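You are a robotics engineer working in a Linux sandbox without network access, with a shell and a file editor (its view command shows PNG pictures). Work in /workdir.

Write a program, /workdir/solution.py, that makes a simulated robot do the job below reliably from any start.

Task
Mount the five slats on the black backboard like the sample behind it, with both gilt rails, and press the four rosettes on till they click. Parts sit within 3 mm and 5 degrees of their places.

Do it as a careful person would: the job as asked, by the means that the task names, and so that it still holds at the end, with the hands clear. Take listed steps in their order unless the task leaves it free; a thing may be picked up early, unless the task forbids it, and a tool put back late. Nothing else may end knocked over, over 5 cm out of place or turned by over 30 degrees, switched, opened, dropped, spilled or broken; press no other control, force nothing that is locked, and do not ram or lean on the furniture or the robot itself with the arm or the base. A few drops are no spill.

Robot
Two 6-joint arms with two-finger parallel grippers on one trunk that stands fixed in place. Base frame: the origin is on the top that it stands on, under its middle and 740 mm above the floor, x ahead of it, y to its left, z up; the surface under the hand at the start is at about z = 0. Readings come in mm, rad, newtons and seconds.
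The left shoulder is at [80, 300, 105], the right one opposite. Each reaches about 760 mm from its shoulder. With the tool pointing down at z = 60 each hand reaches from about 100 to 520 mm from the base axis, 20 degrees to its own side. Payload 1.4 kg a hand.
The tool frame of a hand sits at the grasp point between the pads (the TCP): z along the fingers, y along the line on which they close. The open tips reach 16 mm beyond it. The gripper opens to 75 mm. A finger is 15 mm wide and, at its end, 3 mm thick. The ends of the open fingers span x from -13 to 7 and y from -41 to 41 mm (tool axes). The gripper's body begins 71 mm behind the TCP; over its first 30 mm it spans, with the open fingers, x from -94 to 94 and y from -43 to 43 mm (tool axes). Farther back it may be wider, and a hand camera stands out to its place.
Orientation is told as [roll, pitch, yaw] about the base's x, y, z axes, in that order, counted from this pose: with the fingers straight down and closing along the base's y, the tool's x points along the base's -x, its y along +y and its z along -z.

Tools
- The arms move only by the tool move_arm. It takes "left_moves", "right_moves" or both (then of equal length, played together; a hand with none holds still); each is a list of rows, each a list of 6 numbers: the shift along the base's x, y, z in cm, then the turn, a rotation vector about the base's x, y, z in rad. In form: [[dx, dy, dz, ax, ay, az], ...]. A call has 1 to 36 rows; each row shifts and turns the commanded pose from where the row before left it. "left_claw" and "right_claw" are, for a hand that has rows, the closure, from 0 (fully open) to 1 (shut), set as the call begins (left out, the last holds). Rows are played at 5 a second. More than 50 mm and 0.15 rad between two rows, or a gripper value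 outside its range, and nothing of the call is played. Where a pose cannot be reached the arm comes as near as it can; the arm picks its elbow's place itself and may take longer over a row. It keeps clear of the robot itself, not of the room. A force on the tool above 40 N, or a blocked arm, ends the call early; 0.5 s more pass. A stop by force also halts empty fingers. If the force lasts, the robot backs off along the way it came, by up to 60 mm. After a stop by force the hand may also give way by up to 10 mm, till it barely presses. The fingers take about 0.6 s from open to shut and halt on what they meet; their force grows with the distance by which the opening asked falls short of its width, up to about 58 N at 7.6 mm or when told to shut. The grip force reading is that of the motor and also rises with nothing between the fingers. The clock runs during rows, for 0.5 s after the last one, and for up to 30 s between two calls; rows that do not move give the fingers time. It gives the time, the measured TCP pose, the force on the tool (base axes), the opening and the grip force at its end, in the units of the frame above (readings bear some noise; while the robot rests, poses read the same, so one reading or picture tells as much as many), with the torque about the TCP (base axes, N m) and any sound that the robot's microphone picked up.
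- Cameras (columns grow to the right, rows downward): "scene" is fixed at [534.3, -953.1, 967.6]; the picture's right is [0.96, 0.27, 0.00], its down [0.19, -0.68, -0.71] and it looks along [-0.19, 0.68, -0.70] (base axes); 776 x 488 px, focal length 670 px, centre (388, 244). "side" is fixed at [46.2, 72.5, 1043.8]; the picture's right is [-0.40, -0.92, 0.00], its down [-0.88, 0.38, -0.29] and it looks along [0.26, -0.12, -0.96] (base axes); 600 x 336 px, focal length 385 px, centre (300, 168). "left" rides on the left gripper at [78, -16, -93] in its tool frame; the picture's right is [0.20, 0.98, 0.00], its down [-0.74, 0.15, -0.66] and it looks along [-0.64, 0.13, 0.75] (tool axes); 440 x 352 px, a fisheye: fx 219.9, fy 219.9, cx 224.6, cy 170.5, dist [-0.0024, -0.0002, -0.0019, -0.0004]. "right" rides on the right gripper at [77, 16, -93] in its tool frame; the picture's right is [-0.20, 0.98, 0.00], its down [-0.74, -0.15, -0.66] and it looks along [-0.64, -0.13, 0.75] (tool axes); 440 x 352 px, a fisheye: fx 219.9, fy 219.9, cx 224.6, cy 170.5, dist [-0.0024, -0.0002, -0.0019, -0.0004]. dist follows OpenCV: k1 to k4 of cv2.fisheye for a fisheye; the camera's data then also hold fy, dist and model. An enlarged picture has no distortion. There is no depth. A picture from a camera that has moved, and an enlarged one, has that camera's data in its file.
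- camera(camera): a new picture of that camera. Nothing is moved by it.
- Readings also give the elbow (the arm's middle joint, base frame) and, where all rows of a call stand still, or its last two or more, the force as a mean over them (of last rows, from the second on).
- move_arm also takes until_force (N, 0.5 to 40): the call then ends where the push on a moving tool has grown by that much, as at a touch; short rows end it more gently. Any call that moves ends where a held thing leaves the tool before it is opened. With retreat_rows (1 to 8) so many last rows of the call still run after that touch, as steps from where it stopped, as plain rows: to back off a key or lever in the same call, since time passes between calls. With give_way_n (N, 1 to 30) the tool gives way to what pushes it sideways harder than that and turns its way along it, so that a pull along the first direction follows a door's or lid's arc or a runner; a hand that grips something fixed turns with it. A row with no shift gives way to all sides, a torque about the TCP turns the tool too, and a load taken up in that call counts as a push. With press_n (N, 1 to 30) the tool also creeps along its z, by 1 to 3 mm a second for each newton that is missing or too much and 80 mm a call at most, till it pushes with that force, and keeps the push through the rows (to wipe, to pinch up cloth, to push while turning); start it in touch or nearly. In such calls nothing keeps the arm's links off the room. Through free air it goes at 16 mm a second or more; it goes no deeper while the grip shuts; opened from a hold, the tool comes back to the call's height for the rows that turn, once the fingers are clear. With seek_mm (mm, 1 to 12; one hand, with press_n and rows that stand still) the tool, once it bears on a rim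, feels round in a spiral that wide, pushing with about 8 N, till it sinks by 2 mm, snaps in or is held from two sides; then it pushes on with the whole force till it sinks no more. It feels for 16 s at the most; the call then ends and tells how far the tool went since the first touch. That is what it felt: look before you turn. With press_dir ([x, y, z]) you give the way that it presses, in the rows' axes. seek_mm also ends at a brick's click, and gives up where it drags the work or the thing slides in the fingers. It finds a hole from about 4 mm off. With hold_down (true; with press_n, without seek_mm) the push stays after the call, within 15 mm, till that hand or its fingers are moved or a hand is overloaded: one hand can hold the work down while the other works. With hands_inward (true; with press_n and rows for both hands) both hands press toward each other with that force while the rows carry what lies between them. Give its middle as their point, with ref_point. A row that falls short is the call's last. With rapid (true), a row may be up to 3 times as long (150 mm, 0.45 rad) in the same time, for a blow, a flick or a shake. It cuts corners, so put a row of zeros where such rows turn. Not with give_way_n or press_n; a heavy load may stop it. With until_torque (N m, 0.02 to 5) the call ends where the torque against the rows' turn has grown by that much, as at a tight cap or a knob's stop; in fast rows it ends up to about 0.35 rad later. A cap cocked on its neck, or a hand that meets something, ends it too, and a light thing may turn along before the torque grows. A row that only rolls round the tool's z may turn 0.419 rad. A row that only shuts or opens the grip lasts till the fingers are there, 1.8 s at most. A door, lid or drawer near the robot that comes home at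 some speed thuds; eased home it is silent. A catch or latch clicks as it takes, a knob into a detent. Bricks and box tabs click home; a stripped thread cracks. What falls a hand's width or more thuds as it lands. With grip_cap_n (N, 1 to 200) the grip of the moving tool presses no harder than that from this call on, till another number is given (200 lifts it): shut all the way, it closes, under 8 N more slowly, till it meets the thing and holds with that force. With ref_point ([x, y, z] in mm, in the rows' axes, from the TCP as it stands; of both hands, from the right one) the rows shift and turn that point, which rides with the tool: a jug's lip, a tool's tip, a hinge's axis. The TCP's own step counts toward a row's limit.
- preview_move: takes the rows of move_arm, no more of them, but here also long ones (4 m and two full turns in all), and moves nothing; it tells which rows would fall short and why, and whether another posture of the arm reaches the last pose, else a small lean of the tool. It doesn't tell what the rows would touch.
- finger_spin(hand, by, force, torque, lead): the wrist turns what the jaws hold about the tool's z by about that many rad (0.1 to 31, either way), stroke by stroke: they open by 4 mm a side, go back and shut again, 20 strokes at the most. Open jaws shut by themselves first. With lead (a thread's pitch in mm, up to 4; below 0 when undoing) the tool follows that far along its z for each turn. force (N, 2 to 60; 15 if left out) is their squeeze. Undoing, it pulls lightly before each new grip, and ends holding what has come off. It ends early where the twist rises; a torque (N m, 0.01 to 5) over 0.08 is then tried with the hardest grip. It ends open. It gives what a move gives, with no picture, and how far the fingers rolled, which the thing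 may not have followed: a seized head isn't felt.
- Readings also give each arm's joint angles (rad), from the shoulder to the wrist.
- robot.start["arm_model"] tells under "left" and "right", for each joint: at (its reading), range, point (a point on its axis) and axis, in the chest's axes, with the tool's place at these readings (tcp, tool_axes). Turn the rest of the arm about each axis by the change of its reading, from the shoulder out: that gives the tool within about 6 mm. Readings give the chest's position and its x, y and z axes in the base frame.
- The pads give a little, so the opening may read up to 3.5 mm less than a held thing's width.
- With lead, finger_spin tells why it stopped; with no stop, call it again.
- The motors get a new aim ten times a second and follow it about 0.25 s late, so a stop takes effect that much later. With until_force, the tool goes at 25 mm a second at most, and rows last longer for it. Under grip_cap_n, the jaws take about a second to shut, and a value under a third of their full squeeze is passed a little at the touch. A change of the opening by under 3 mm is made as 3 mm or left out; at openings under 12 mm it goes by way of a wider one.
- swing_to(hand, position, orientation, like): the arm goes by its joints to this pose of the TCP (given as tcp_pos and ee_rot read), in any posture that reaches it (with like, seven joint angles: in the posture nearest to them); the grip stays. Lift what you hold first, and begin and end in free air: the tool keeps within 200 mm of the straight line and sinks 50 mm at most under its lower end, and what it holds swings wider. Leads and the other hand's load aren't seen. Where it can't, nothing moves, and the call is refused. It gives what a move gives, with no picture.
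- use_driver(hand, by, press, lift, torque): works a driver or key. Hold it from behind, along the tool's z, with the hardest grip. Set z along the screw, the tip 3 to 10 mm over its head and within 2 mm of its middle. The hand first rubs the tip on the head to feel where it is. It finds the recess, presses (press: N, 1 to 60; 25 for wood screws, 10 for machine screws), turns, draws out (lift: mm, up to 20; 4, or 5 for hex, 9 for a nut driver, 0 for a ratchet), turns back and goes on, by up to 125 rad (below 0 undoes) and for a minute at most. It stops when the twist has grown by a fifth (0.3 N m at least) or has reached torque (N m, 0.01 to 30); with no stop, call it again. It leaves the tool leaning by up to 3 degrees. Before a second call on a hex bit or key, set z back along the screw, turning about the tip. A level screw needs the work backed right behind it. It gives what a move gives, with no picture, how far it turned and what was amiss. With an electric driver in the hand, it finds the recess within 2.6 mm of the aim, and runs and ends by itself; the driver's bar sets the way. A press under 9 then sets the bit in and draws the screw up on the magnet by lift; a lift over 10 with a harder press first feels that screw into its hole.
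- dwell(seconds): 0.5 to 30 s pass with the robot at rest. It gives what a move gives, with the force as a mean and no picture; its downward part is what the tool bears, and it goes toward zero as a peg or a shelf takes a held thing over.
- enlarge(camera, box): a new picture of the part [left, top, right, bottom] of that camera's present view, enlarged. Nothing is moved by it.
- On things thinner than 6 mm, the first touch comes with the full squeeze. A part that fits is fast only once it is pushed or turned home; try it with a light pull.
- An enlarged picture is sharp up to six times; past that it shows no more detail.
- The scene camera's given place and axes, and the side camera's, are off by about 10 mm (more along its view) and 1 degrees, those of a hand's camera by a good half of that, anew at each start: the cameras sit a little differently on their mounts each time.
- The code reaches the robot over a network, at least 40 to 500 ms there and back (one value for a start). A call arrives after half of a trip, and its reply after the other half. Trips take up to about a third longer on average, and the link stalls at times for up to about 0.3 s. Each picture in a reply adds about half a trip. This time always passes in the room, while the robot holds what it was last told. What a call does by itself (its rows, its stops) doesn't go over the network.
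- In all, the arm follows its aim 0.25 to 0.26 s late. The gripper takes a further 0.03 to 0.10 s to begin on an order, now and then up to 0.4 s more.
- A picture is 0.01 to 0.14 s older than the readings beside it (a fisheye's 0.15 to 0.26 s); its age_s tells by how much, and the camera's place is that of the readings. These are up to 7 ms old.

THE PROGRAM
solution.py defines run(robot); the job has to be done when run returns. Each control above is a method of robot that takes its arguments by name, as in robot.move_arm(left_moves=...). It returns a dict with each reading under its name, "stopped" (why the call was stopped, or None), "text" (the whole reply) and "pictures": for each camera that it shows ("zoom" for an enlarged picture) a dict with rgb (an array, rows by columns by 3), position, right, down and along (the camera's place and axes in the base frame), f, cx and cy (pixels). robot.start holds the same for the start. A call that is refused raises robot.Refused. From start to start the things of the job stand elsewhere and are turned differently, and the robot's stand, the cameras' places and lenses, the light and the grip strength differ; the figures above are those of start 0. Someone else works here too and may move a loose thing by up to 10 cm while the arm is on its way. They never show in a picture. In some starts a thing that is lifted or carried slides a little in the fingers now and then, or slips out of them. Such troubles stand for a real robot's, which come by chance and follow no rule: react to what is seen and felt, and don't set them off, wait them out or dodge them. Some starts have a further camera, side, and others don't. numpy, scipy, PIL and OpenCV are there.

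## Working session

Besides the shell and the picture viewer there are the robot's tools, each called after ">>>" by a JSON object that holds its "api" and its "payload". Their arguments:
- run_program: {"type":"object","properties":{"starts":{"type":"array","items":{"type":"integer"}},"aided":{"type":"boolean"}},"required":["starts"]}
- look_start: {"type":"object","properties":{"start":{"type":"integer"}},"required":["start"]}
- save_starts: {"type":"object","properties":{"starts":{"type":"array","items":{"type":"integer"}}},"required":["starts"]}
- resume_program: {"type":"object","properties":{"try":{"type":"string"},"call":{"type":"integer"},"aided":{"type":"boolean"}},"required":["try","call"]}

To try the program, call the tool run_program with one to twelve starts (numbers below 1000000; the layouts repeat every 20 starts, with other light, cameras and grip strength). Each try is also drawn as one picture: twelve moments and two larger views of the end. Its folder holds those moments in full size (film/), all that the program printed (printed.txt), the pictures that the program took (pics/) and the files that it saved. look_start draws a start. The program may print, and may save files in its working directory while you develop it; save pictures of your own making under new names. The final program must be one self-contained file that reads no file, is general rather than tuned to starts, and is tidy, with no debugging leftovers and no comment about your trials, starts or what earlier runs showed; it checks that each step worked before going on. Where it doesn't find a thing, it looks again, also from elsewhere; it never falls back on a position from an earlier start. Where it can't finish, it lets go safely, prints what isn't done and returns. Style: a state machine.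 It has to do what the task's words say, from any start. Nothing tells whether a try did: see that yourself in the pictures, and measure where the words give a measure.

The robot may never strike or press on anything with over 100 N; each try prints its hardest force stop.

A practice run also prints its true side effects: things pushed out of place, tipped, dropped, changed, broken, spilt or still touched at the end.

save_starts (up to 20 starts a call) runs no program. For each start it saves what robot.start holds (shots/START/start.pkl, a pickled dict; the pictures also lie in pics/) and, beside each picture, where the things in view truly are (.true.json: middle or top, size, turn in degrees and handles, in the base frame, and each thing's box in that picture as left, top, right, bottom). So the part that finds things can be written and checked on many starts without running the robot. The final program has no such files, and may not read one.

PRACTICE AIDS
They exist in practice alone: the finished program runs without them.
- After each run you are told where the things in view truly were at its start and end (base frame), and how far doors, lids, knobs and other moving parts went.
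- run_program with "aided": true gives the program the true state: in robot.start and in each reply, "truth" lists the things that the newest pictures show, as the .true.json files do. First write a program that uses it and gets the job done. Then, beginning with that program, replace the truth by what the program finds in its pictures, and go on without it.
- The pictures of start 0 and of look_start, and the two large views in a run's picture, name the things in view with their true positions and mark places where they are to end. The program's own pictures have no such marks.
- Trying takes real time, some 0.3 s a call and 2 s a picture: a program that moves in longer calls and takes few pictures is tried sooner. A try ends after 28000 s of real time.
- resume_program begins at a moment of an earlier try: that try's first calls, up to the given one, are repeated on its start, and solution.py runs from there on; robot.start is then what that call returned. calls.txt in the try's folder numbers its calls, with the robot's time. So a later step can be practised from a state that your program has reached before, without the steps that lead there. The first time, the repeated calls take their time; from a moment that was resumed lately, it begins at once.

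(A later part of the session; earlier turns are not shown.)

```bash
cd /workdir && ls && cat dev/build.sh && wc -l src/*.py && cat src/g_job.py
```

```text
__pycache__
dev
pics
runs
shots
solution.py
src
start0
tmp
#!/bin/bash
# usage: build.sh [final | 'extra python']
cd /workdir
if [ "$1" = final ]; then cat src/[a-g]_*.py > solution.py; else cat src/[a-g]_*.py dev/hooks.py > solution.py; printf '%s\n' "$1" >> solution.py; fi
python -m py_compile solution.py && wc -l solution.py
  133 src/a_geometry.py
  181 src/b_picture.py
  265 src/c_models.py
  237 src/d_arm.py
  266 src/e_seeing.py
  122 src/f_planning.py
  386 src/g_job.py
 1590 total


# ----------------------------------------------------------------------------
# The job, as a state machine
# ----------------------------------------------------------------------------

class State(Enum):
    SURVEY = auto()
    CHOOSE = auto()
    SEARCH = auto()
    APPROACH = auto()
    GRASP = auto()
    CARRY = auto()
    ALIGN = auto()
    LOWER = auto()
    PRESS = auto()
    RELEASE = auto()
    INSPECT = auto()
    FINISH = auto()
    DONE = auto()


# Tool poses for the left arm, mirrored for the right: x, y, z, yaw and lean (degrees).
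# The first two are in the robot's base frame, since the world frame is not yet known then.
BOARD_SEARCH = [(250, 20, 110, 0, 5), (280, -30, 100, 0, 5), (280, 100, 110, 0, 5), (200, 60, 110, 0, 5)]
BESIDE_BOARD = (300, 300, 110, 0, 5)
CALIBRATION = [(0, 90, 110, 0, 5), (30, 30, 90, 30, 10), (0, 50, 100, -15, 28), (10, 20, 90, -50, 10),
               (0, 30, 105, -95, 12), (45, 60, 88, -118, 0), (55, 90, 90, -50, 0)]
SAMPLE_VIEWS = [(70, 50, 190, 0, 45), (20, 80, 200, -10, 45)]
TABLE_VIEWS = [(-105, 300, 105, 0, 0), (20, 290, 110, 0, 5), (130, 300, 110, 0, 5), (215, 300, 100, 0, 10)]
BOARD_VIEWS = [(0, 70, 110, 0, 5), (120, 110, 100, -10, 5), (-110, 60, 110, -40, 5)]
PARKING = (0, 340, 105, 0, 5)

# Searches for a part: the doubt along and about its axes, and how far its edges are looked for.
LYING = (np.array([15, 15, 2.5, 0.012, 0.012, 0.2]), 10.0)
TUMBLED = (np.array([15, 15, 10, 0.2, 0.1, 0.2]), 14.0)
JUST_SEEN = (np.array([4, 4, 2.5, 0.012, 0.012, 0.05]), 4.5)
IN_FINGERS = (np.array([4, 2, 2.5, 0.04, 0.06, 0.05]), 4.5)
SLID = (np.array([12, 6, 8, 0.12, 0.2, 0.15]), 14.0)

HOVER = 4.5
HELD_UP = 4.5
MOST_TRIES = 14
MOST_LOWERINGS = 4


def station(arm, x, y, z, yaw, lean):
    return tool_pose([x, arm.side * y, z], arm.side * np.radians(yaw), np.radians(lean))


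def hole_misses(shape, frame, target):
    """How far the holes lie from their places at the most: sideways, and too high."""
    misses = apply(frame, shape.holes) - apply(target, shape.holes)
    return norm(misses[:, :2], axis=1).max(), misses[:, 2].max()


def without_spin(shape, frame, like):
    """A round part's pose without the turn that only tells where its ribs stand."""
    return frame @ flat_pose(0, 0, 0, yaw_of(inv(frame) @ like)) if shape.pressed else frame


class Job:
    def __init__(self, robot):
        self.robot = robot
        self.arms = [Arm(robot, "left"), Arm(robot, "right")]
        self.parked = set(self.arms)
        self.scene = Scene()
        self.unchecked = []
        self.part = None
        self.transfer = None
        self.landing = None
        self.lowerings = 0

    @property
    def arm(self):
        return self.transfer.arm

    def run(self):
        state = State.SURVEY
        while state is not State.DONE:
            try:
                state = getattr(self, state.name.lower())()
            except self.robot.Refused as refusal:
                print(f"The robot refused a call: {refusal}")
                state = State.DONE if state is State.FINISH else State.FINISH

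    # Moving and looking

    def travel(self, arm, goal, **options):
        """Takes the tool through free air to the goal, with the other arm out of the way."""
        for other in self.arms:
            if other is not arm:
                self.park(other)
        self.parked.discard(arm)
        return self.rise(arm) and arm.move(*way_out(goal, self.scene)[::-1], goal, **options)

    def rise(self, arm):
        """Takes the tool up into free air; gives whether it got there."""
        for _ in range(3):
            if arm.tool[2, 3] > TRAVEL_HEIGHT - 8 and arm.tool[0, 3] < self.scene.sample[0, 3] - CLEAR_OF_SAMPLE + 8:
                return True
            arm.move(*way_out(arm.tool, self.scene))
        return arm.tool[2, 3] > TRAVEL_HEIGHT - 20

    def park(self, arm):
        if arm not in self.parked and self.rise(arm) and arm.move(station(arm, *PARKING)):
            self.parked.add(arm)

    def view_from(self, arm, place):
        self.travel(arm, station(arm, *place), opening=Gripper.full_opening)
        return View(arm, self.scene)

    def close_look(self, view, guess, *searches):
        """Measures the current part in a view, with enlarged pictures where they help."""
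        for points in self.part.shape.details:
            view.zoom(apply(guess, points))
        return view.measure(self.part, guess, *searches)

    def note_place(self, part, found):
        """Notes where a part was measured, and whether that is home on a seat."""
        shape, seats = part.shape, self.scene.free_seats(part) if part.clicked or not part.shape.pressed else []
        part.pose, part.seat = without_spin(shape, found, part.pose), None
        for seat, turn in itertools.product(seats, shape.turns):
            aside, above = hole_misses(shape, found, seat @ flat_pose(0, 0, 0, turn))
            if aside < 2.8 and abs(above) < 4.0:
                part.pose, part.seat = flat_pose(*found[:2, 3], seat[2, 3], yaw_of(found)), seat

    # Getting to know the arms and the scene

    def calibrate(self, arm):
        """Finds the backboard with the arm's camera and calibrates the arm on it."""
        for place in BOARD_SEARCH:
            arm.move(station(arm, *place), settle=True, opening=Gripper.full_opening)
            view = View(arm, self.scene)
            if view.find_backboard(reach=500.0):
                break
        else:
            arm.move(station(arm, *BESIDE_BOARD))
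            return False
        drift = view.tool @ inv(arm.tool)
        turn = flat_pose(0, 0, 0, yaw_of(drift))
        arm.base = pose((view.tool[:3, 3] - apply(turn, arm.tool[:3, 3])) * [1, 1, 0]) @ turn
        arm.calibrate(view.camera)
        for place in CALIBRATION:
            arm.move(station(arm, *place), settle=True)
            view = View(arm, self.scene)
            arm.pictures.append(view.pictures[0])
            if view.find_backboard(reach=30.0):
                arm.calibrate(view.camera)
        self.parked.discard(arm)
        return len(arm.sightings) >= 4

    def survey(self):
        table, order = TableMap(self.scene), None
        for arm in self.arms:
            arm.set_opening(Gripper.full_opening)
        for arm in self.arms:
            if not self.calibrate(arm):
                print(f"The {arm.hand} hand's camera could not find the backboard.")
                return State.FINISH
            for place in SAMPLE_VIEWS:
                order = order or self.view_from(arm, place).read_sample()
            for place in TABLE_VIEWS[::-1]:
                table.add(self.view_from(arm, place))
            self.park(arm)
        if order is None:
            print("The sample could not be read.")
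            return State.FINISH
        slats = [Part(Slat(colour), [seat]) for colour, seat in zip(order, Backboard.slat_seats())]
        # The outer slats come first: they may have to change hands on the bare board.
        self.scene.parts = (sorted(slats, key=lambda slat: -abs(slat.seats[0][1, 3]))
                            + [Part(Rail(), Backboard.rail_seats()) for _ in range(2)]
                            + [Part(Rosette(), Backboard.rosette_seats()) for _ in range(4)])
        for part in self.scene.parts:
            part.pose, _ = table.find(part)
        return State.CHOOSE

    # Fetching a part

    def choose(self):
        """Picks the next part, layer by layer, and plans its transfer."""
        waiting = [part for part in self.scene.parts if part.seat is None]
        layer = [part for part in waiting if type(part.shape) is type(waiting[0].shape)]
        if self.unchecked and not any(type(part.shape) is type(self.unchecked[0].shape) for part in layer):
            return State.INSPECT
        hopeful = [part for part in layer if part.tries < MOST_TRIES]
        if not hopeful:
            return State.FINISH
        # A part that gives trouble waits till its fellows are out of the way.
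        self.part = min(hopeful, key=lambda part: part.tries // 5)
        self.part.tries += 1
        self.transfer = self.part.pose is not None and Planner(self.arms, self.scene, self.part).next_transfer()
        return State.APPROACH if self.transfer else State.SEARCH

    def search(self):
        """Looks for the part anew, first near where it was last known to be."""
        part, table = self.part, TableMap(self.scene)
        near = np.zeros(3) if part.pose is None else part.pose[:3, 3]
        part.pose = None
        places = [(arm, place) for arm in self.arms for place in TABLE_VIEWS + BOARD_VIEWS]
        for arm, place in sorted(places, key=lambda each: norm(station(each[0], *each[1])[:3, 3] + [40, 0, 0] - near)):
            table.add(self.view_from(arm, place))
            found, likeness = table.find(part)
            if likeness > 0.7:
                break
        part.pose = found
        return State.CHOOSE

    def approach(self):
        """Measures the part from just above it, and checks that the planned grasp still fits."""
        part, arm, grasp = self.part, self.arm, self.transfer.grasp
        if not self.travel(arm, backed_off(part.pose @ grasp.pose, 30.0), opening=part.shape.width + 2 * FINGER_ROOM):
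            part.failed_grasps[grasp] += 1
            return State.CHOOSE
        view = View(arm, self.scene)
        if Backboard.slab.distance(part.pose[None, :3, 3])[0] < 30.0:
            view.register()
        found = self.close_look(view, part.pose, LYING, TUMBLED)
        if found is None:
            part.false_places.append(part.pose)
            return State.SEARCH
        self.note_place(part, found)
        moved, _ = hole_misses(part.shape, part.pose, self.transfer.source)
        cost = Planner(self.arms, self.scene, part).working_cost(arm, part.pose @ grasp.pose, part.pose[2, 3])
        return State.GRASP if part.seat is None and moved < 15.0 and cost < self.transfer.cost + 5.0 else State.CHOOSE

    def grasp(self):
        part, arm, grasp = self.part, self.arm, self.transfer.grasp.pose
        goals = [raised(part.pose @ grasp, 10.0), part.pose @ grasp]
        for _ in range(3):
            if arm.descend(*goals, stride=8.0) > HELD_UP:
                return self.grasp_failed()
            found = self.close_look(View(arm, self.scene), part.pose, JUST_SEEN, LYING)
            if found is None:
                return self.grasp_failed()
            part.pose = without_spin(part.shape, found, part.pose)
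            goals = [part.pose @ grasp]
            if (np.abs(goals[0] - arm.tool)[:3, 3] < [1.8, 1.8, 2.5]).all():
                break
        arm.grip = inv(arm.tool) @ part.pose
        arm.grip[1, 3] = 0.0
        arm.set_opening(0.0)
        if not self.holds_part():
            arm.set_opening(part.shape.width + 2 * FINGER_ROOM)
            return self.grasp_failed()
        arm.held, part.clicked, self.lowerings = part, False, 0
        self.transfer.source = part.pose
        return State.CARRY

    def grasp_failed(self):
        self.arm.back_up()
        self.part.failed_grasps[self.transfer.grasp] += 1
        return State.CHOOSE

    def holds_part(self):
        return -5.0 < self.arm.opening - self.part.shape.width < 3.0

    # Mounting it

    def look_at_held_part(self):
        """A view from the carrying hand, and whether the part could be measured in the fingers."""
        arm, view = self.arm, View(self.arm, self.scene)
        guess = view.tool @ arm.grip
        found = self.close_look(view, guess, IN_FINGERS, SLID)
        if found is not None:
            arm.grip = inv(view.tool) @ without_spin(self.part.shape, found, guess)
        view.register()
        return view, found is not None

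    def part_lost(self):
        arm = self.arm
        self.part.pose, arm.held = arm.tool @ arm.grip, None
        return State.SEARCH

    def take_back(self):
        """Gives the transfer up: the part is laid down where it was taken from."""
        self.part.failed_grasps[self.transfer.grasp] += 1
        self.transfer = replace(self.transfer, target=self.transfer.source, seat=None)
        return State.CARRY

    def carry(self):
        arm, transfer = self.arm, self.transfer
        tool = transfer.target @ inv(arm.grip)
        above = backed_off(tool, 30.0) if transfer.seat is None else raised(tool, TRAVEL_HEIGHT - tool[2, 3])
        arrived = any(self.holds_part() and self.travel(arm, above, settle=True) for _ in range(2))
        if not self.holds_part():
            return self.part_lost()
        return State.ALIGN if arrived or transfer.target is transfer.source else self.take_back()

    def align(self):
        """Steers the part, as it sits in the fingers, to just above its target."""
        arm, shape, transfer = self.arm, self.part.shape, self.transfer
        hover = raised(transfer.target, HOVER + (shape.plunge if transfer.seat is not None else 6.0))
        for tolerance in (0.8, 0.8, 1.0, 1.3, 1.6, 2.0):
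            view, seen = self.look_at_held_part()
            if not seen and transfer.seat is not None:
                return self.take_back()
            self.landing = view.aim(transfer.target @ inv(arm.grip))
            aside, above = hole_misses(shape, view.tool @ arm.grip, hover)
            if aside < tolerance * (1 if transfer.seat is not None else 3) and abs(above) < 3.0:
                break
            arm.move(view.aim(hover @ inv(arm.grip)), stride=15.0, settle=True)
            if not self.holds_part():
                return self.part_lost()
        return State.LOWER

    def lower(self):
        """Lowers the part, and checks that it has gone onto its pins."""
        arm, shape = self.arm, self.part.shape
        arm.descend(raised(self.landing, -1.0), stride=3.0)
        if not self.holds_part():
            arm.back_up()
            return self.part_lost()
        if self.transfer.seat is None:
            return State.RELEASE
        view, seen = self.look_at_held_part()
        aside, above = hole_misses(shape, view.tool @ arm.grip, self.transfer.target)
        if aside < 3.5 and above < shape.plunge - 3.5:
            return State.PRESS if shape.pressed else State.RELEASE
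        arm.back_up()
        self.lowerings += 1
        return State.ALIGN if self.lowerings < MOST_LOWERINGS else self.take_back()

    def press(self):
        self.arm.press_home()
        self.part.clicked = self.arm.clicked
        return State.RELEASE

    def let_go(self):
        arm = self.arm
        arm.ease_off()
        arm.set_opening(self.part.shape.width + 8.0)
        arm.held = None
        way = [raised(arm.tool, 10.0), backed_off(arm.tool, 28.0)]
        arm.move(*way, stride=10.0)

    def release(self):
        """Lets the part go, and checks from above how it has come to rest."""
        part = self.part
        self.let_go()
        part.pose = self.transfer.target
        view = View(self.arm, self.scene)
        view.register()
        found = self.close_look(view, part.pose, JUST_SEEN, LYING, TUMBLED)
        if found is None:
            return State.SEARCH
        self.note_place(part, found)
        if part.seat is not None:
            self.unchecked.append(part)
        return State.CHOOSE

    # Ending

    def inspect(self):
        """Checks a finished layer once more; a part that has left its seat is fetched anew."""
        for arm, place in itertools.product(self.arms, BOARD_VIEWS[:2]):
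            if self.unchecked:
                view = self.view_from(arm, place)
                view.register()
                self.unchecked = [part for part in self.unchecked if not self.still_home(view, part)]
        for part in self.unchecked:
            part.seat = None
        self.unchecked = []
        return State.CHOOSE

    def still_home(self, view, part):
        found = view.measure(part, part.pose, JUST_SEEN)
        return found is not None and np.abs(hole_misses(part.shape, found, part.pose)).max() < 3.0

    def finish(self):
        if self.transfer and self.arm.held:
            self.travel(self.arm, backed_off(self.transfer.source @ inv(self.arm.grip), 30.0))
            self.arm.descend(self.transfer.source @ inv(self.arm.grip), stride=5.0)
            self.let_go()
        for arm in self.arms:
            self.park(arm)
        if not self.scene.parts:
            print("Not done: nothing is mounted.")
        for part in self.scene.parts:
            if part.seat is None:
                print(f"Not done: a {part.shape.name} is not mounted.")
        return State.DONE


def run(robot):
    Job(robot).run()
```

```bash
cd /workdir && cat src/a_geometry.py src/b_picture.py src/c_models.py
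```

```text
"""Mounts five slats and two rails on the backboard like the sample, and presses four rosettes on.

The arms' own readings are too coarse for the pins, so every step is steered by the hand cameras:
each arm is first calibrated on the backboard's pins, and each part is measured where it lies, in
the fingers and on its seat. Lengths are in millimetres. The world frame lies on the table under
the middle of the pins, with x toward the sample and z up.
"""

import copy
import itertools
import re
from collections import Counter
from dataclasses import dataclass, field, replace
from enum import Enum, auto

import cv2
import numpy as np
from scipy.optimize import least_squares, linear_sum_assignment
from scipy.spatial import ConvexHull
from scipy.spatial.transform import Rotation

# ----------------------------------------------------------------------------
# Rigid poses (4 x 4 matrices) and convex bodies
# ----------------------------------------------------------------------------

UP = np.array([0.0, 0.0, 1.0])
TOOL_DOWN = np.diag([-1.0, 1.0, -1.0])
inv = np.linalg.inv
norm = np.linalg.norm


def unit(vectors):
    return vectors / (norm(vectors, axis=-1, keepdims=True) + 1e-12)


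def rotation(vector):
    return cv2.Rodrigues(np.array(vector, float))[0]


def rotation_vector(frame):
    return Rotation.from_matrix(frame[:3, :3]).as_rotvec()


def pose(place, axes=None):
    result = np.eye(4)
    result[:3, 3] = place
    if axes is not None:
        result[:3, :3] = axes
    return result


def flat_pose(x, y, z, yaw=0.0):
    return pose([x, y, z], rotation(yaw * UP))


def tool_pose(place, yaw=0.0, lean=0.0, roll=0.0):
    """Fingers down, facing along yaw, leaning forward by lean and sideways by roll."""
    return pose(place, Rotation.from_euler("xyz", [roll, -lean, yaw]).as_matrix() @ TOOL_DOWN)


def tool_angles(frame):
    """Yaw, lean and roll, as tool_pose takes them."""
    roll, pitch, yaw = Rotation.from_matrix(frame[:3, :3] @ TOOL_DOWN).as_euler("xyz")
    return np.array([yaw, -pitch, roll])


def apply(frame, points):
    return np.asarray(points, float) @ frame[:3, :3].T + frame[:3, 3]


def nudged(frame, twist):
    """The frame shifted and turned about its own origin, in its own axes."""
    return frame @ pose(twist[:3], rotation(twist[3:]))


def twist_between(start, end):
    """The twist with which nudged(start, twist) is end."""
    step = inv(start) @ end
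    return np.r_[step[:3, 3], rotation_vector(step)]


def raised(frame, height):
    return pose(height * UP) @ frame


def yaw_of(frame):
    return np.arctan2(frame[1, 0], frame[0, 0])


def tilt_of(frame):
    return np.arccos(np.clip(frame[2, 2], -1.0, 1.0))


def wrapped(angle):
    return (angle + np.pi) % (2 * np.pi) - np.pi


def grid(*axes):
    return np.array(list(itertools.product(*axes)), float)


def ring(radius, height, count=8):
    angle = np.arange(count) * 2 * np.pi / count
    return np.c_[radius * np.cos(angle), radius * np.sin(angle), np.full(count, height)]


class Solid:
    """A convex body: the hull of the given groups of corners."""

    def __init__(self, *corners):
        self.corners = np.vstack(corners)
        self.hull = ConvexHull(self.corners)
        self.planes = np.unique(self.hull.equations.round(4), axis=0)

    def skin(self, spacing=6.0):
        """Points along the body's edges."""
        edges = {tuple(sorted(pair)) for face in self.hull.simplices for pair in itertools.combinations(face, 2)}
        ends = self.corners[np.array(list(edges))]
        points = np.vstack([np.linspace(a, b, int(norm(b - a) / spacing) + 2) for a, b in ends])
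        return np.unique(points.round(1), axis=0)

    def distance(self, points):
        """How far outside the points lie, at the least; negative inside."""
        return (points @ self.planes[:, :3].T + self.planes[:, 3]).max(axis=1)

    def hides(self, eye, points, margin):
        """Which of the points the body, grown by margin, hides from the eye."""
        start = self.planes[:, :3] @ eye + self.planes[:, 3] - margin
        slope = (points - eye) @ self.planes[:, :3].T
        crossing = -start / np.where(np.abs(slope) < 1e-9, 1e-9, slope)
        enters = np.where(slope < 0, crossing, 0.0).max(axis=1)
        leaves = np.where(slope >= 0, crossing, 1.0).min(axis=1)
        return enters < leaves


# ----------------------------------------------------------------------------
# Pictures, and fitting outlines to their edges
# ----------------------------------------------------------------------------

class Picture:
    """One picture with its lens. Points are given in the camera's own axes."""

    def __init__(self, data):
        self.rgb = np.asarray(data["rgb"], np.float32)
        self.focal = np.array([data["f"], data.get("fy", data["f"])], float)
        self.centre = np.array([data["cx"], data["cy"]], float) - 0.5
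        self.fisheye = data.get("dist")
        axes = np.array([data["right"], data["down"], data["along"]], float).T
        self.told_pose = pose(data["position"], Rotation.from_matrix(axes).as_matrix())
        self.size = np.array(self.rgb.shape[1::-1])
        self.smooth = cv2.GaussianBlur(self.rgb, (0, 0), 0.6 if self.fisheye is not None else 0.9)
        lit = (self.rgb.max(axis=2) > 3).astype(np.uint8)
        self.lit = cv2.erode(cv2.dilate(lit, np.ones((7, 7))), np.ones((15, 15))) > 0

    def with_colours(self, smooth):
        picture = copy.copy(self)
        picture.smooth = smooth.astype(np.float32)
        return picture

    def project(self, points):
        if self.fisheye is None:
            return self.centre + self.focal * points[..., :2] / np.maximum(points[..., 2:], 1e-3)
        radius = norm(points[..., :2], axis=-1, keepdims=True) + 1e-9
        angle = np.arctan2(radius, points[..., 2:])
        bent = angle * (1 + sum(k * angle ** (2 * n + 2) for n, k in enumerate(self.fisheye)))
        bent = np.where(angle < 1.4, bent, 10.0)
        return self.centre + self.focal * bent * points[..., :2] / radius

    def rays(self, pixels):
        plane = (np.asarray(pixels, float) - self.centre) / self.focal
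        if self.fisheye is None:
            return unit(np.c_[plane, np.ones(len(plane))])
        bent = angle = norm(plane, axis=1) + 1e-9
        for _ in range(4):
            angle = bent / (1 + sum(k * angle ** (2 * n + 2) for n, k in enumerate(self.fisheye)))
        return np.c_[plane * (np.sin(angle) / bent)[:, None], np.cos(angle)]

    def shows(self, pixels, border=3):
        inside = ((pixels >= border) & (pixels <= self.size - 1 - border)).all(axis=-1)
        spot = np.clip(pixels, 0, self.size - 1).astype(int)
        return inside & self.lit[spot[..., 1], spot[..., 0]]

    def colours(self, pixels):
        """Colours at a two-dimensional array of pixel places."""
        return cv2.remap(self.smooth, pixels.astype(np.float32), None, cv2.INTER_LINEAR,
                         borderMode=cv2.BORDER_REPLICATE)


@dataclass
class Outline:
    """Points on a body's edges. Seen from the eye, the edge runs counterclockwise round
    the side on which the colour mix (channel) is the higher."""

    points: np.ndarray
    tangents: np.ndarray
    channels: np.ndarray
    weights: np.ndarray

    @staticmethod
    def of(points, tangents, channel, weight=1.0):
        count = len(points)
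        return Outline(np.asarray(points, float), np.broadcast_to(tangents, (count, 3)),
                       np.broadcast_to(channel, (count, 3)), np.full(count, weight))

    @staticmethod
    def joined(outlines):
        return Outline(*(np.concatenate(column) for column in zip(*(vars(o).values() for o in outlines))))

    def only(self, chosen):
        return Outline(*(column[chosen] for column in vars(self).values()))

    def moved(self, frame):
        return Outline(apply(frame, self.points), self.tangents @ frame[:3, :3].T, self.channels, self.weights)


def line_outline(start, end, count, channel, weight=1.0):
    start, end = np.array(start, float), np.array(end, float)
    share = (np.arange(count)[:, None] + 0.5) / count
    return Outline.of(start + share * (end - start), unit(end - start), channel, weight)


def arc_outline(centre, radius, first, last, count, channel, weight=1.0):
    angle = first + (np.arange(count) + 0.5) / count * (last - first)
    spoke = np.c_[np.cos(angle), np.sin(angle), np.zeros(count)]
    return Outline.of(centre + radius * spoke, np.sign(last - first) * np.cross(UP, spoke), channel, weight)


def turned_outline(foot, profile, eye, count, channel, weight=1.0):
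    """Silhouette of an upright turned shape; profile lists (radius, height)."""
    radius, height = np.array(profile, float).T
    sight = unit(foot + UP * height.mean() - eye)
    across = unit(np.cross(sight, UP) + 1e-9)
    angle = (np.arange(count)[:, None] + 0.5) / count * 2 * np.pi
    normal = np.cos(angle) * across + np.sin(angle) * np.cross(sight, across)
    level = (np.outer(norm(normal[:, :2], axis=1), radius) + np.outer(normal[:, 2], height)).argmax(axis=1)
    points = foot + unit(normal * [1, 1, 0]) * radius[level, None] + np.outer(height[level], UP)
    widest = height[radius == radius.max()]
    for side, rise in itertools.product((1, -1), np.arange(widest.min() + 2, widest.max(), 3.0)):
        points = np.vstack([points, foot + side * radius.max() * across + rise * UP])
        normal = np.vstack([normal, side * across])
    return Outline.of(points, np.cross(normal, sight), channel, weight)


@dataclass
class Fit:
    """A body's pose in a camera's axes, and how well the picture bears it out."""

    pose: np.ndarray
    support: float
    count: int


def edge_normals(picture, outline):
    along = unit(picture.project(outline.points + 0.05 * outline.tangents) - picture.project(outline.points))
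    return np.c_[-along[:, 1], along[:, 0]]


def find_edges(picture, outline, reach):
    """Looks for the outline's edges within reach (pixels) across it.
    Gives its normals, the edge pixels, which were found and which were in view."""
    pixels, normals = picture.project(outline.points), edge_normals(picture, outline)
    along = np.c_[normals[:, 1], -normals[:, 0]]
    steps = np.arange(-round(2 * reach) - 4, round(2 * reach) + 5) * 0.5
    track = pixels[:, None] + steps[None, :, None] * normals[:, None]
    colours = sum(picture.colours(track + s * along[:, None]) for s in (-0.7, 0.7)) / 2
    level = np.einsum("nsc,nc->ns", colours, outline.channels)
    fall, steps = level[:, :-4] - level[:, 4:], steps[2:-2]
    peak = np.zeros(fall.shape, bool)
    peak[:, 1:-1] = (fall[:, 1:-1] >= fall[:, :-2]) & (fall[:, 1:-1] > fall[:, 2:])
    best = (fall * peak * np.exp(-0.5 * (steps / reach) ** 2)).argmax(axis=1)
    rows = np.arange(len(best))
    strength = fall[rows, best] * peak[rows, best]
    mass = np.clip(fall - 0.65 * strength[:, None], 0, None) * (np.abs(steps - steps[best, None]) < 1.6)
    offset = (mass * steps).sum(axis=1) / (mass.sum(axis=1) + 1e-9)
    in_view = picture.shows(pixels) & (outline.points[:, 2] > 5)
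    return normals, pixels + offset[:, None] * normals, in_view & (strength > 3.0), in_view


def fit_outline(pictures, outline_for, guess, spread, slack=(5.0, 3.0, 1.5, 0.8), anchor=None):
    """Fits a body's pose in the axes of the camera that took the pictures.

    outline_for(pose) gives the body's visible outline in its own frame. spread is the
    doubt in the anchor (the guess, unless given) along and about the body's axes.
    slack lists, round by round, how many millimetres the edges are looked for."""
    current, anchor = guess, guess if anchor is None else anchor
    prior = np.diag(np.asarray(spread, float) ** -2)
    support, count = 0.0, 0
    for millimetres in slack:
        outline = outline_for(current)
        if len(outline.points) < 6:
            return Fit(current, 0.0, 0)
        placed, matches, shown = outline.moved(current), [], 0
        for picture in pictures:
            scale = picture.focal[0] / np.median(norm(placed.points, axis=1))
            reach = float(np.clip(millimetres * scale, 2.0, 30.0))
            normals, edges, found, in_view = find_edges(picture, placed, reach)
            matches.append((picture, outline.only(found), normals[found], edges[found], reach))
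            shown += in_view.sum()
        for tightness in (0.6, 0.35, 0.2):
            information, pull, count = prior.copy(), prior @ twist_between(current, anchor), 0
            for picture, part, normals, edges, reach in matches:
                points = apply(current, part.points)
                pixels = picture.project(points)
                slope = np.stack([((picture.project(points + 0.01 * axis) - pixels) * normals).sum(axis=1) * 100
                                  for axis in current[:3, :3].T], axis=1)
                jacobian = np.c_[slope, np.cross(part.points, slope)]
                miss = ((edges - pixels) * normals).sum(axis=1)
                weight = part.weights / (1 + (miss / max(0.6, tightness * reach)) ** 2) ** 2 / max(1.0, reach / 4) ** 2
                information += jacobian.T @ (weight[:, None] * jacobian)
                pull += jacobian.T @ (weight * miss)
                count += int((np.abs(miss) < max(1.0, 0.4 * reach)).sum())
            current = nudged(current, np.linalg.solve(information, pull))
        support = count / max(shown, 1)
    return Fit(current, support, count)


# ----------------------------------------------------------------------------
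# Colours and shapes of the parts, the backboard, the sample and the hand
# ----------------------------------------------------------------------------

WARM = np.array([1.0, 0.0, -0.9])
RUDDY = np.array([1.0, -1.35, 0.0])
BRIGHT = np.array([0.4, 0.4, 0.2])

# Hue and its tolerance in degrees, and the saturation from which on a colour counts.
PAINTS = {"red": (5, 10, 0.48), "orange": (22, 6, 0.55), "gold": (36, 9, 0.47),
          "green": (120, 35, 0.25), "blue": (216, 20, 0.3), "purple": (288, 40, 0.19)}

BOARD_FACE = 20.0
THICKNESS = 12.0
HOLE_RADIUS = 3.65


def paint_share(colours, paint):
    """How well each of a two-dimensional array of colours matches a paint, from 0 to 1."""
    hue, saturation, value = np.moveaxis(cv2.cvtColor(colours.astype(np.float32), cv2.COLOR_RGB2HSV), -1, 0)
    middle, tolerance, least = PAINTS[paint]
    off = ((hue - middle + 180) % 360 - 180) / tolerance
    return np.exp(-off ** 4) * np.clip((saturation - least) / 0.08 + 0.5, 0, 1) * np.clip(value / 12 - 1, 0, 1)


@dataclass
class Patch:
    """A rounded rectangle of paint along a part's middle line."""

    paint: str
    start: float
    end: float
    width: float
    rounding: float = 0.0
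    weight: float = 1.0

    def distance(self, points):
        corner = np.array([self.end - self.start, self.width]) / 2 - self.rounding
        beyond = np.abs(points[..., :2] - [(self.start + self.end) / 2, 0]) - corner
        return norm(np.maximum(beyond, 0), axis=-1) + np.minimum(beyond.max(axis=-1), 0) - self.rounding


@dataclass(eq=False)
class Grasp:
    """The tool's pose in a part's frame, and how awkward it is."""

    pose: np.ndarray
    cost: float

    @staticmethod
    def at(place, yaw, lean, cost=0.0):
        """A grasp with the middle of the pads' ends on the place; the angles are in degrees."""
        return Grasp(tool_pose(place, *np.radians([yaw, lean])) @ pose(-Gripper.pad), cost + abs(lean) / 10)


class Gripper:
    """The hand's shape in the tool frame."""

    full_opening = 75.0
    pad = np.array([-1.0, 0.0, 11.0])
    # A finger's sections: z, far x, near x and thickness.
    sections = [(16.0, -5.3, 4.5, 2.7), (10.0, -13.0, 4.5, 3.8), (-11.0, -31.5, 4.5, 7.6),
                (-30.0, -48.0, 4.5, 15.6), (-45.0, -73.0, 4.5, 22.0), (-60.0, -90.0, 8.0, 23.0)]
    body = Solid(grid([-94, 8], [-43, 43], [-90, -60]), grid([-94, -60], [-17, 17], [-110]))
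    roll_axis = np.array([-44.5, 0.0, 0.0])
    wrist = Solid(ring(32, -90) + roll_axis, ring(42, -270) + roll_axis)

    @classmethod
    def fingers(cls, opening, first=0, last=6):
        return [Solid(*(grid([far, near], side * (opening / 2 + np.array([0, thick])), [z])
                        for z, far, near, thick in cls.sections[first:last])) for side in (1, -1)]

    @classmethod
    def motor(cls, roll):
        """The wrist's motor, which does not roll with the hand."""
        return Solid(grid([-99, 30], [-30, 30], [-196, -138]) @ rotation(roll * UP) + cls.roll_axis)

    @classmethod
    def outline(cls, opening):
        outlines = []
        for side in (1, -1):
            outer = [[near, side * (opening / 2 + thick), z] for z, _, near, thick in cls.sections[:5]]
            inner = [[far, side * (opening / 2 + max(-z, 0) / 16), z] for z, far, _, _ in cls.sections[:4]]
            corners = np.array((inner[::-1] + outer)[::-side])
            outlines += [line_outline(a, b, int(norm(b - a) / 2.5), -BRIGHT) for a, b in zip(corners, corners[1:])]
        return Outline.joined(outlines)


class Slat:
    """Frame: underneath, midway between the holes, x toward the gilt head."""

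    width = 40.0
    height = THICKNESS
    foot = -72.5
    hem = 52.5
    holes = grid([-47.5, 47.5], [0], [0])
    pressed = False
    plunge = 9.0
    details = []
    turns = (0.0,)
    phases = (0.0,)
    yaws = np.radians(np.arange(0, 360, 6))
    # Lanes between the pins, and crosswise in front of the board, where a slat changes ends.
    stops = ([flat_pose(0, y, BOARD_FACE) for y in (27, -27, 81, -81)]
             + [flat_pose(-128, y, 0, yaw) for y in (40, -40) for yaw in (np.pi / 2, -np.pi / 2)])
    lengths = {"red": 186.0, "blue": 197.0, "purple": 206.0, "green": 197.0, "orange": 186.0}
    channels = {"red": RUDDY, "blue": (-1.0, 0.0, 1.0), "purple": (1.0, -2.0, 1.0),
                "green": (-1.0, 1.5, -0.5), "orange": RUDDY}
    grasps = [Grasp.at([x, 0, 7.5], yaw, lean, cost=abs(x - 12) / 10)
              for x, yaw, lean in grid([12, -10, 30, 45, 60, 80], [0, 180], [0, 10, 20, -10])]

    def __init__(self, colour):
        self.name = f"{colour} slat"
        head, half, robe = self.foot + self.lengths[colour], self.width / 2, np.array(self.channels[colour])
        neck = head - half
        self.patches = [Patch(colour, self.foot, self.hem, self.width, weight=0.7),
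                        Patch("gold", self.hem, head, self.width, rounding=10.0, weight=0.3)]
        self.robe = Outline.joined([
            line_outline([self.foot + 2, -half, 0], [self.hem - 2, -half, 0], 26, robe, 0.5),
            line_outline([self.hem - 2, half, 0], [self.foot + 2, half, 0], 26, robe, 0.5),
            line_outline([self.foot, half - 2, 0], [self.foot, 2 - half, 0], 10, robe, 0.7),
            line_outline([self.hem, 6, 0], [self.hem, half - 2, 0], 5, [0, -1, 0]),
            line_outline([self.hem, 2 - half, 0], [self.hem, -6, 0], 5, [0, -1, 0]),
            arc_outline(self.holes[0], HOLE_RADIUS, 2 * np.pi, 0, 14, robe),
            arc_outline(self.holes[1], HOLE_RADIUS, 1.8 * np.pi, 0.2 * np.pi, 12, robe)])
        self.head = Outline.joined([
            line_outline([self.hem + 3, -half, 0], [neck, -half, 0], 5, WARM, 0.3),
            line_outline([neck, half, 0], [self.hem + 3, half, 0], 5, WARM, 0.3),
            arc_outline([neck, 0, 0], half, -np.pi / 2, np.pi / 2, 14, WARM, 0.5)])
        plan = np.vstack([ring(half, 0) + [neck, 0, 0], grid([self.foot], [-half, half], [0])])
        self.solid = Solid(plan, plan + self.height * UP)

    def outline(self, eye):
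        side_shows = (np.cross(self.head.tangents, UP) * (eye - self.head.points)).sum(axis=1) > 0
        return Outline.joined([self.robe, self.head.only(~side_shows)]).moved(pose(self.height * UP))


class Rail:
    """Frame: underneath, midway between the holes, x along the rail."""

    name = "gilt rail"
    length = 320.0
    width = 16.0
    height = THICKNESS
    holes = grid([-148, 148], [0], [0])
    pressed = False
    plunge = 21.0
    details = [ring(14, THICKNESS) + hole for hole in holes]
    turns = (0.0, np.pi)
    phases = (0.0,)
    stops = [flat_pose(x, y, 0, np.pi / 2) for x, y in ((190, 120), (190, -120), (-120, 0))]
    yaws = np.radians(np.arange(0, 180, 3))
    patches = [Patch("gold", -length / 2, length / 2, width)]
    solid = Solid(grid([-length / 2, length / 2], [-width / 2, width / 2], [0, height]))
    grasps = [Grasp.at([-end * x, 0, 8.0], 90 - 90 * end, lean, cost=abs(x - 60) / 15)
              for x, end, lean in grid([60, 30, 90, 0], [1, -1], [0, 10, 20])]

    def outline(self, eye):
        top = self.height * UP
        corners = np.array([[-1, -1, 0], [1, -1, 0], [1, 1, 0], [-1, 1, 0]]) * [self.length / 2, self.width / 2, 0]
        outlines = [arc_outline(hole + top, HOLE_RADIUS, 2 * np.pi, 0, 14, WARM) for hole in self.holes]
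        for start, end in zip(corners, np.roll(corners, -1, axis=0)):
            count = 40 if norm(end - start) > self.width else 6
            level = 0.0 if np.cross(end - start, UP) @ (eye - start) > 0 else top
            outlines.append(line_outline(start + level, end + level, count, WARM, 0.5))
        return Outline.joined(outlines)


class Rosette:
    """Frame: underneath its middle, x toward one of its twelve ribs."""

    name = "rosette"
    width = 24.0
    height = 16.5
    pressed = True
    plunge = 9.0
    details = [np.vstack([ring(13, 0), ring(13, 10)])]
    holes = np.zeros((1, 3))
    turns = tuple(np.radians(np.arange(0, 360, 15)))
    phases = tuple(np.radians([0, 10, -10]))
    yaws = (0.0,)
    stops = [flat_pose(x, y, 0) for x, y in ((110, 235), (110, -235), (170, 260), (170, -260), (195, 0))]
    patches = [Patch("red", -11.5, 11.5, 23.0, rounding=11.5, weight=1.0)]
    profile = np.array([(12.9, 0.0), (12.9, 2.8), (12.9, 5.6), (12.9, 8.3), (11.2, 10.5), (7.8, 13.1),
                        (5.2, 13.2), (3.4, 15.9), (1.0, height)])
    solid = Solid(ring(12.0, 0.0, 12), ring(12.0, 9.0, 12), ring(4.5, height, 12))
    grasps = [Grasp.at([0, 0, 7.5 + abs(lean) / 40], yaw, lean)
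              for yaw, lean in grid(np.arange(0, 360, 15), [0, 10, 20, 30, 37, 44, -10, -20])]

    def __init__(self):
        level = np.arange(0, len(self.profile) - 0.9, 0.125)
        radius, height = (np.interp(level, range(len(self.profile)), column) for column in self.profile.T)
        spokes = ring(1.0, 0.0, 240)
        ribbed = spokes * (0.91 + 0.09 * np.abs(np.arange(240) % 20 / 10 - 1) ** 1.4)[:, None]
        self.surface = (radius[:, None, None] * ribbed + height[:, None, None] * UP).reshape(-1, 3)

    def outline(self, eye, count=120):
        """The silhouette: the outermost surface point in each direction round the line of sight."""
        sight = unit(UP * self.height / 2 - eye)
        across = unit(np.cross(sight, UP) + 1e-9)
        along = np.cross(across, sight)
        offsets = self.surface - eye
        flat = (offsets @ across + 1j * (offsets @ along)) / (offsets @ sight)
        sector = np.round(np.angle(flat) / (2 * np.pi) * count).astype(int) % count
        order = np.lexsort((np.abs(flat), sector))
        rim = order[np.r_[np.diff(sector[order]) > 0, True]]
        way = np.roll(flat[rim], -1) - np.roll(flat[rim], 1)
        return Outline.of(self.surface[rim], unit(np.outer(way.real, across) + np.outer(way.imag, along)), RUDDY, 0.5)


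class Backboard:
    """The backboard with its pins and posts, in the world frame."""

    face = BOARD_FACE
    pin_height = 9.0
    post_height = 33.0
    rows = (-47.5, 47.5)
    columns = (108.0, 54.0, 0.0, -54.0, -108.0)
    pins = grid(rows, columns, [face])
    posts = grid(rows, [148.0, -148.0], [face])
    slab = Solid(grid([-82, 149], [-165, 165], [2, face]))
    brackets = [Solid(grid(xs, ys, [0, 18]))
                for xs, ys in itertools.product([(-97, -47), (114, 164)], [(130, 179.5), (-130, -179.5)])]
    pin = Solid(ring(3.0, 0.0, 4), ring(3.0, pin_height, 4))
    post = Solid(ring(3.0, 0.0, 4), ring(3.0, post_height, 4))
    collar = Solid(ring(9.0, 0.0), ring(9.0, THICKNESS))
    studs = np.vstack([pins + UP * pin_height / 2, posts + UP * (THICKNESS + post_height) / 2])

    @classmethod
    def solids(cls):
        return ([(solid, np.eye(4)) for solid in [cls.slab] + cls.brackets] + [(cls.pin, pose(foot)) for foot in cls.pins]
                + [(solid, pose(foot)) for foot in cls.posts for solid in (cls.post, cls.collar)])

    @classmethod
    def outline(cls, eye):
        pin = [(2.9, 0.0), (2.9, cls.pin_height - 2.5), (1.8, cls.pin_height)]
        post = [(2.9, THICKNESS), (2.9, cls.post_height - 2.5), (1.8, cls.post_height)]
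        return Outline.joined([turned_outline(foot, pin, eye, 14, WARM) for foot in cls.pins]
                              + [turned_outline(foot, post, eye, 10, WARM, 0.6) for foot in cls.posts])

    @classmethod
    def slat_seats(cls):
        return [flat_pose(0, y, cls.face) for y in cls.columns]

    @classmethod
    def rail_seats(cls):
        return [flat_pose(x, 0, cls.face + THICKNESS, np.pi / 2) for x in cls.rows]

    @classmethod
    def rosette_seats(cls):
        return [pose(foot + 2 * THICKNESS * UP) for foot in cls.posts]


class Sample:
    """The finished piece on its stand. Frame: on the table under the middle of the stand's front."""

    # The sample's own backboard frame, and roughly where the stand is looked for.
    board = pose([69.5, 0.0, 116.0], rotation([0, -np.radians(65), 0])) @ pose(-Backboard.face * UP)
    behind_board = pose([243.0, 0.0, 0.0])
    stand = Solid(grid([0, 169], [-180, 180], [0, 30]))
    panel = Solid(apply(board, Backboard.slab.corners))
    prop = Solid(grid([45, 155], [-125, 125], [30]), grid([155], [-125, 125], [240]))
    wall = Solid(grid([202, 230], [-600, 600], [0, 400]))
```

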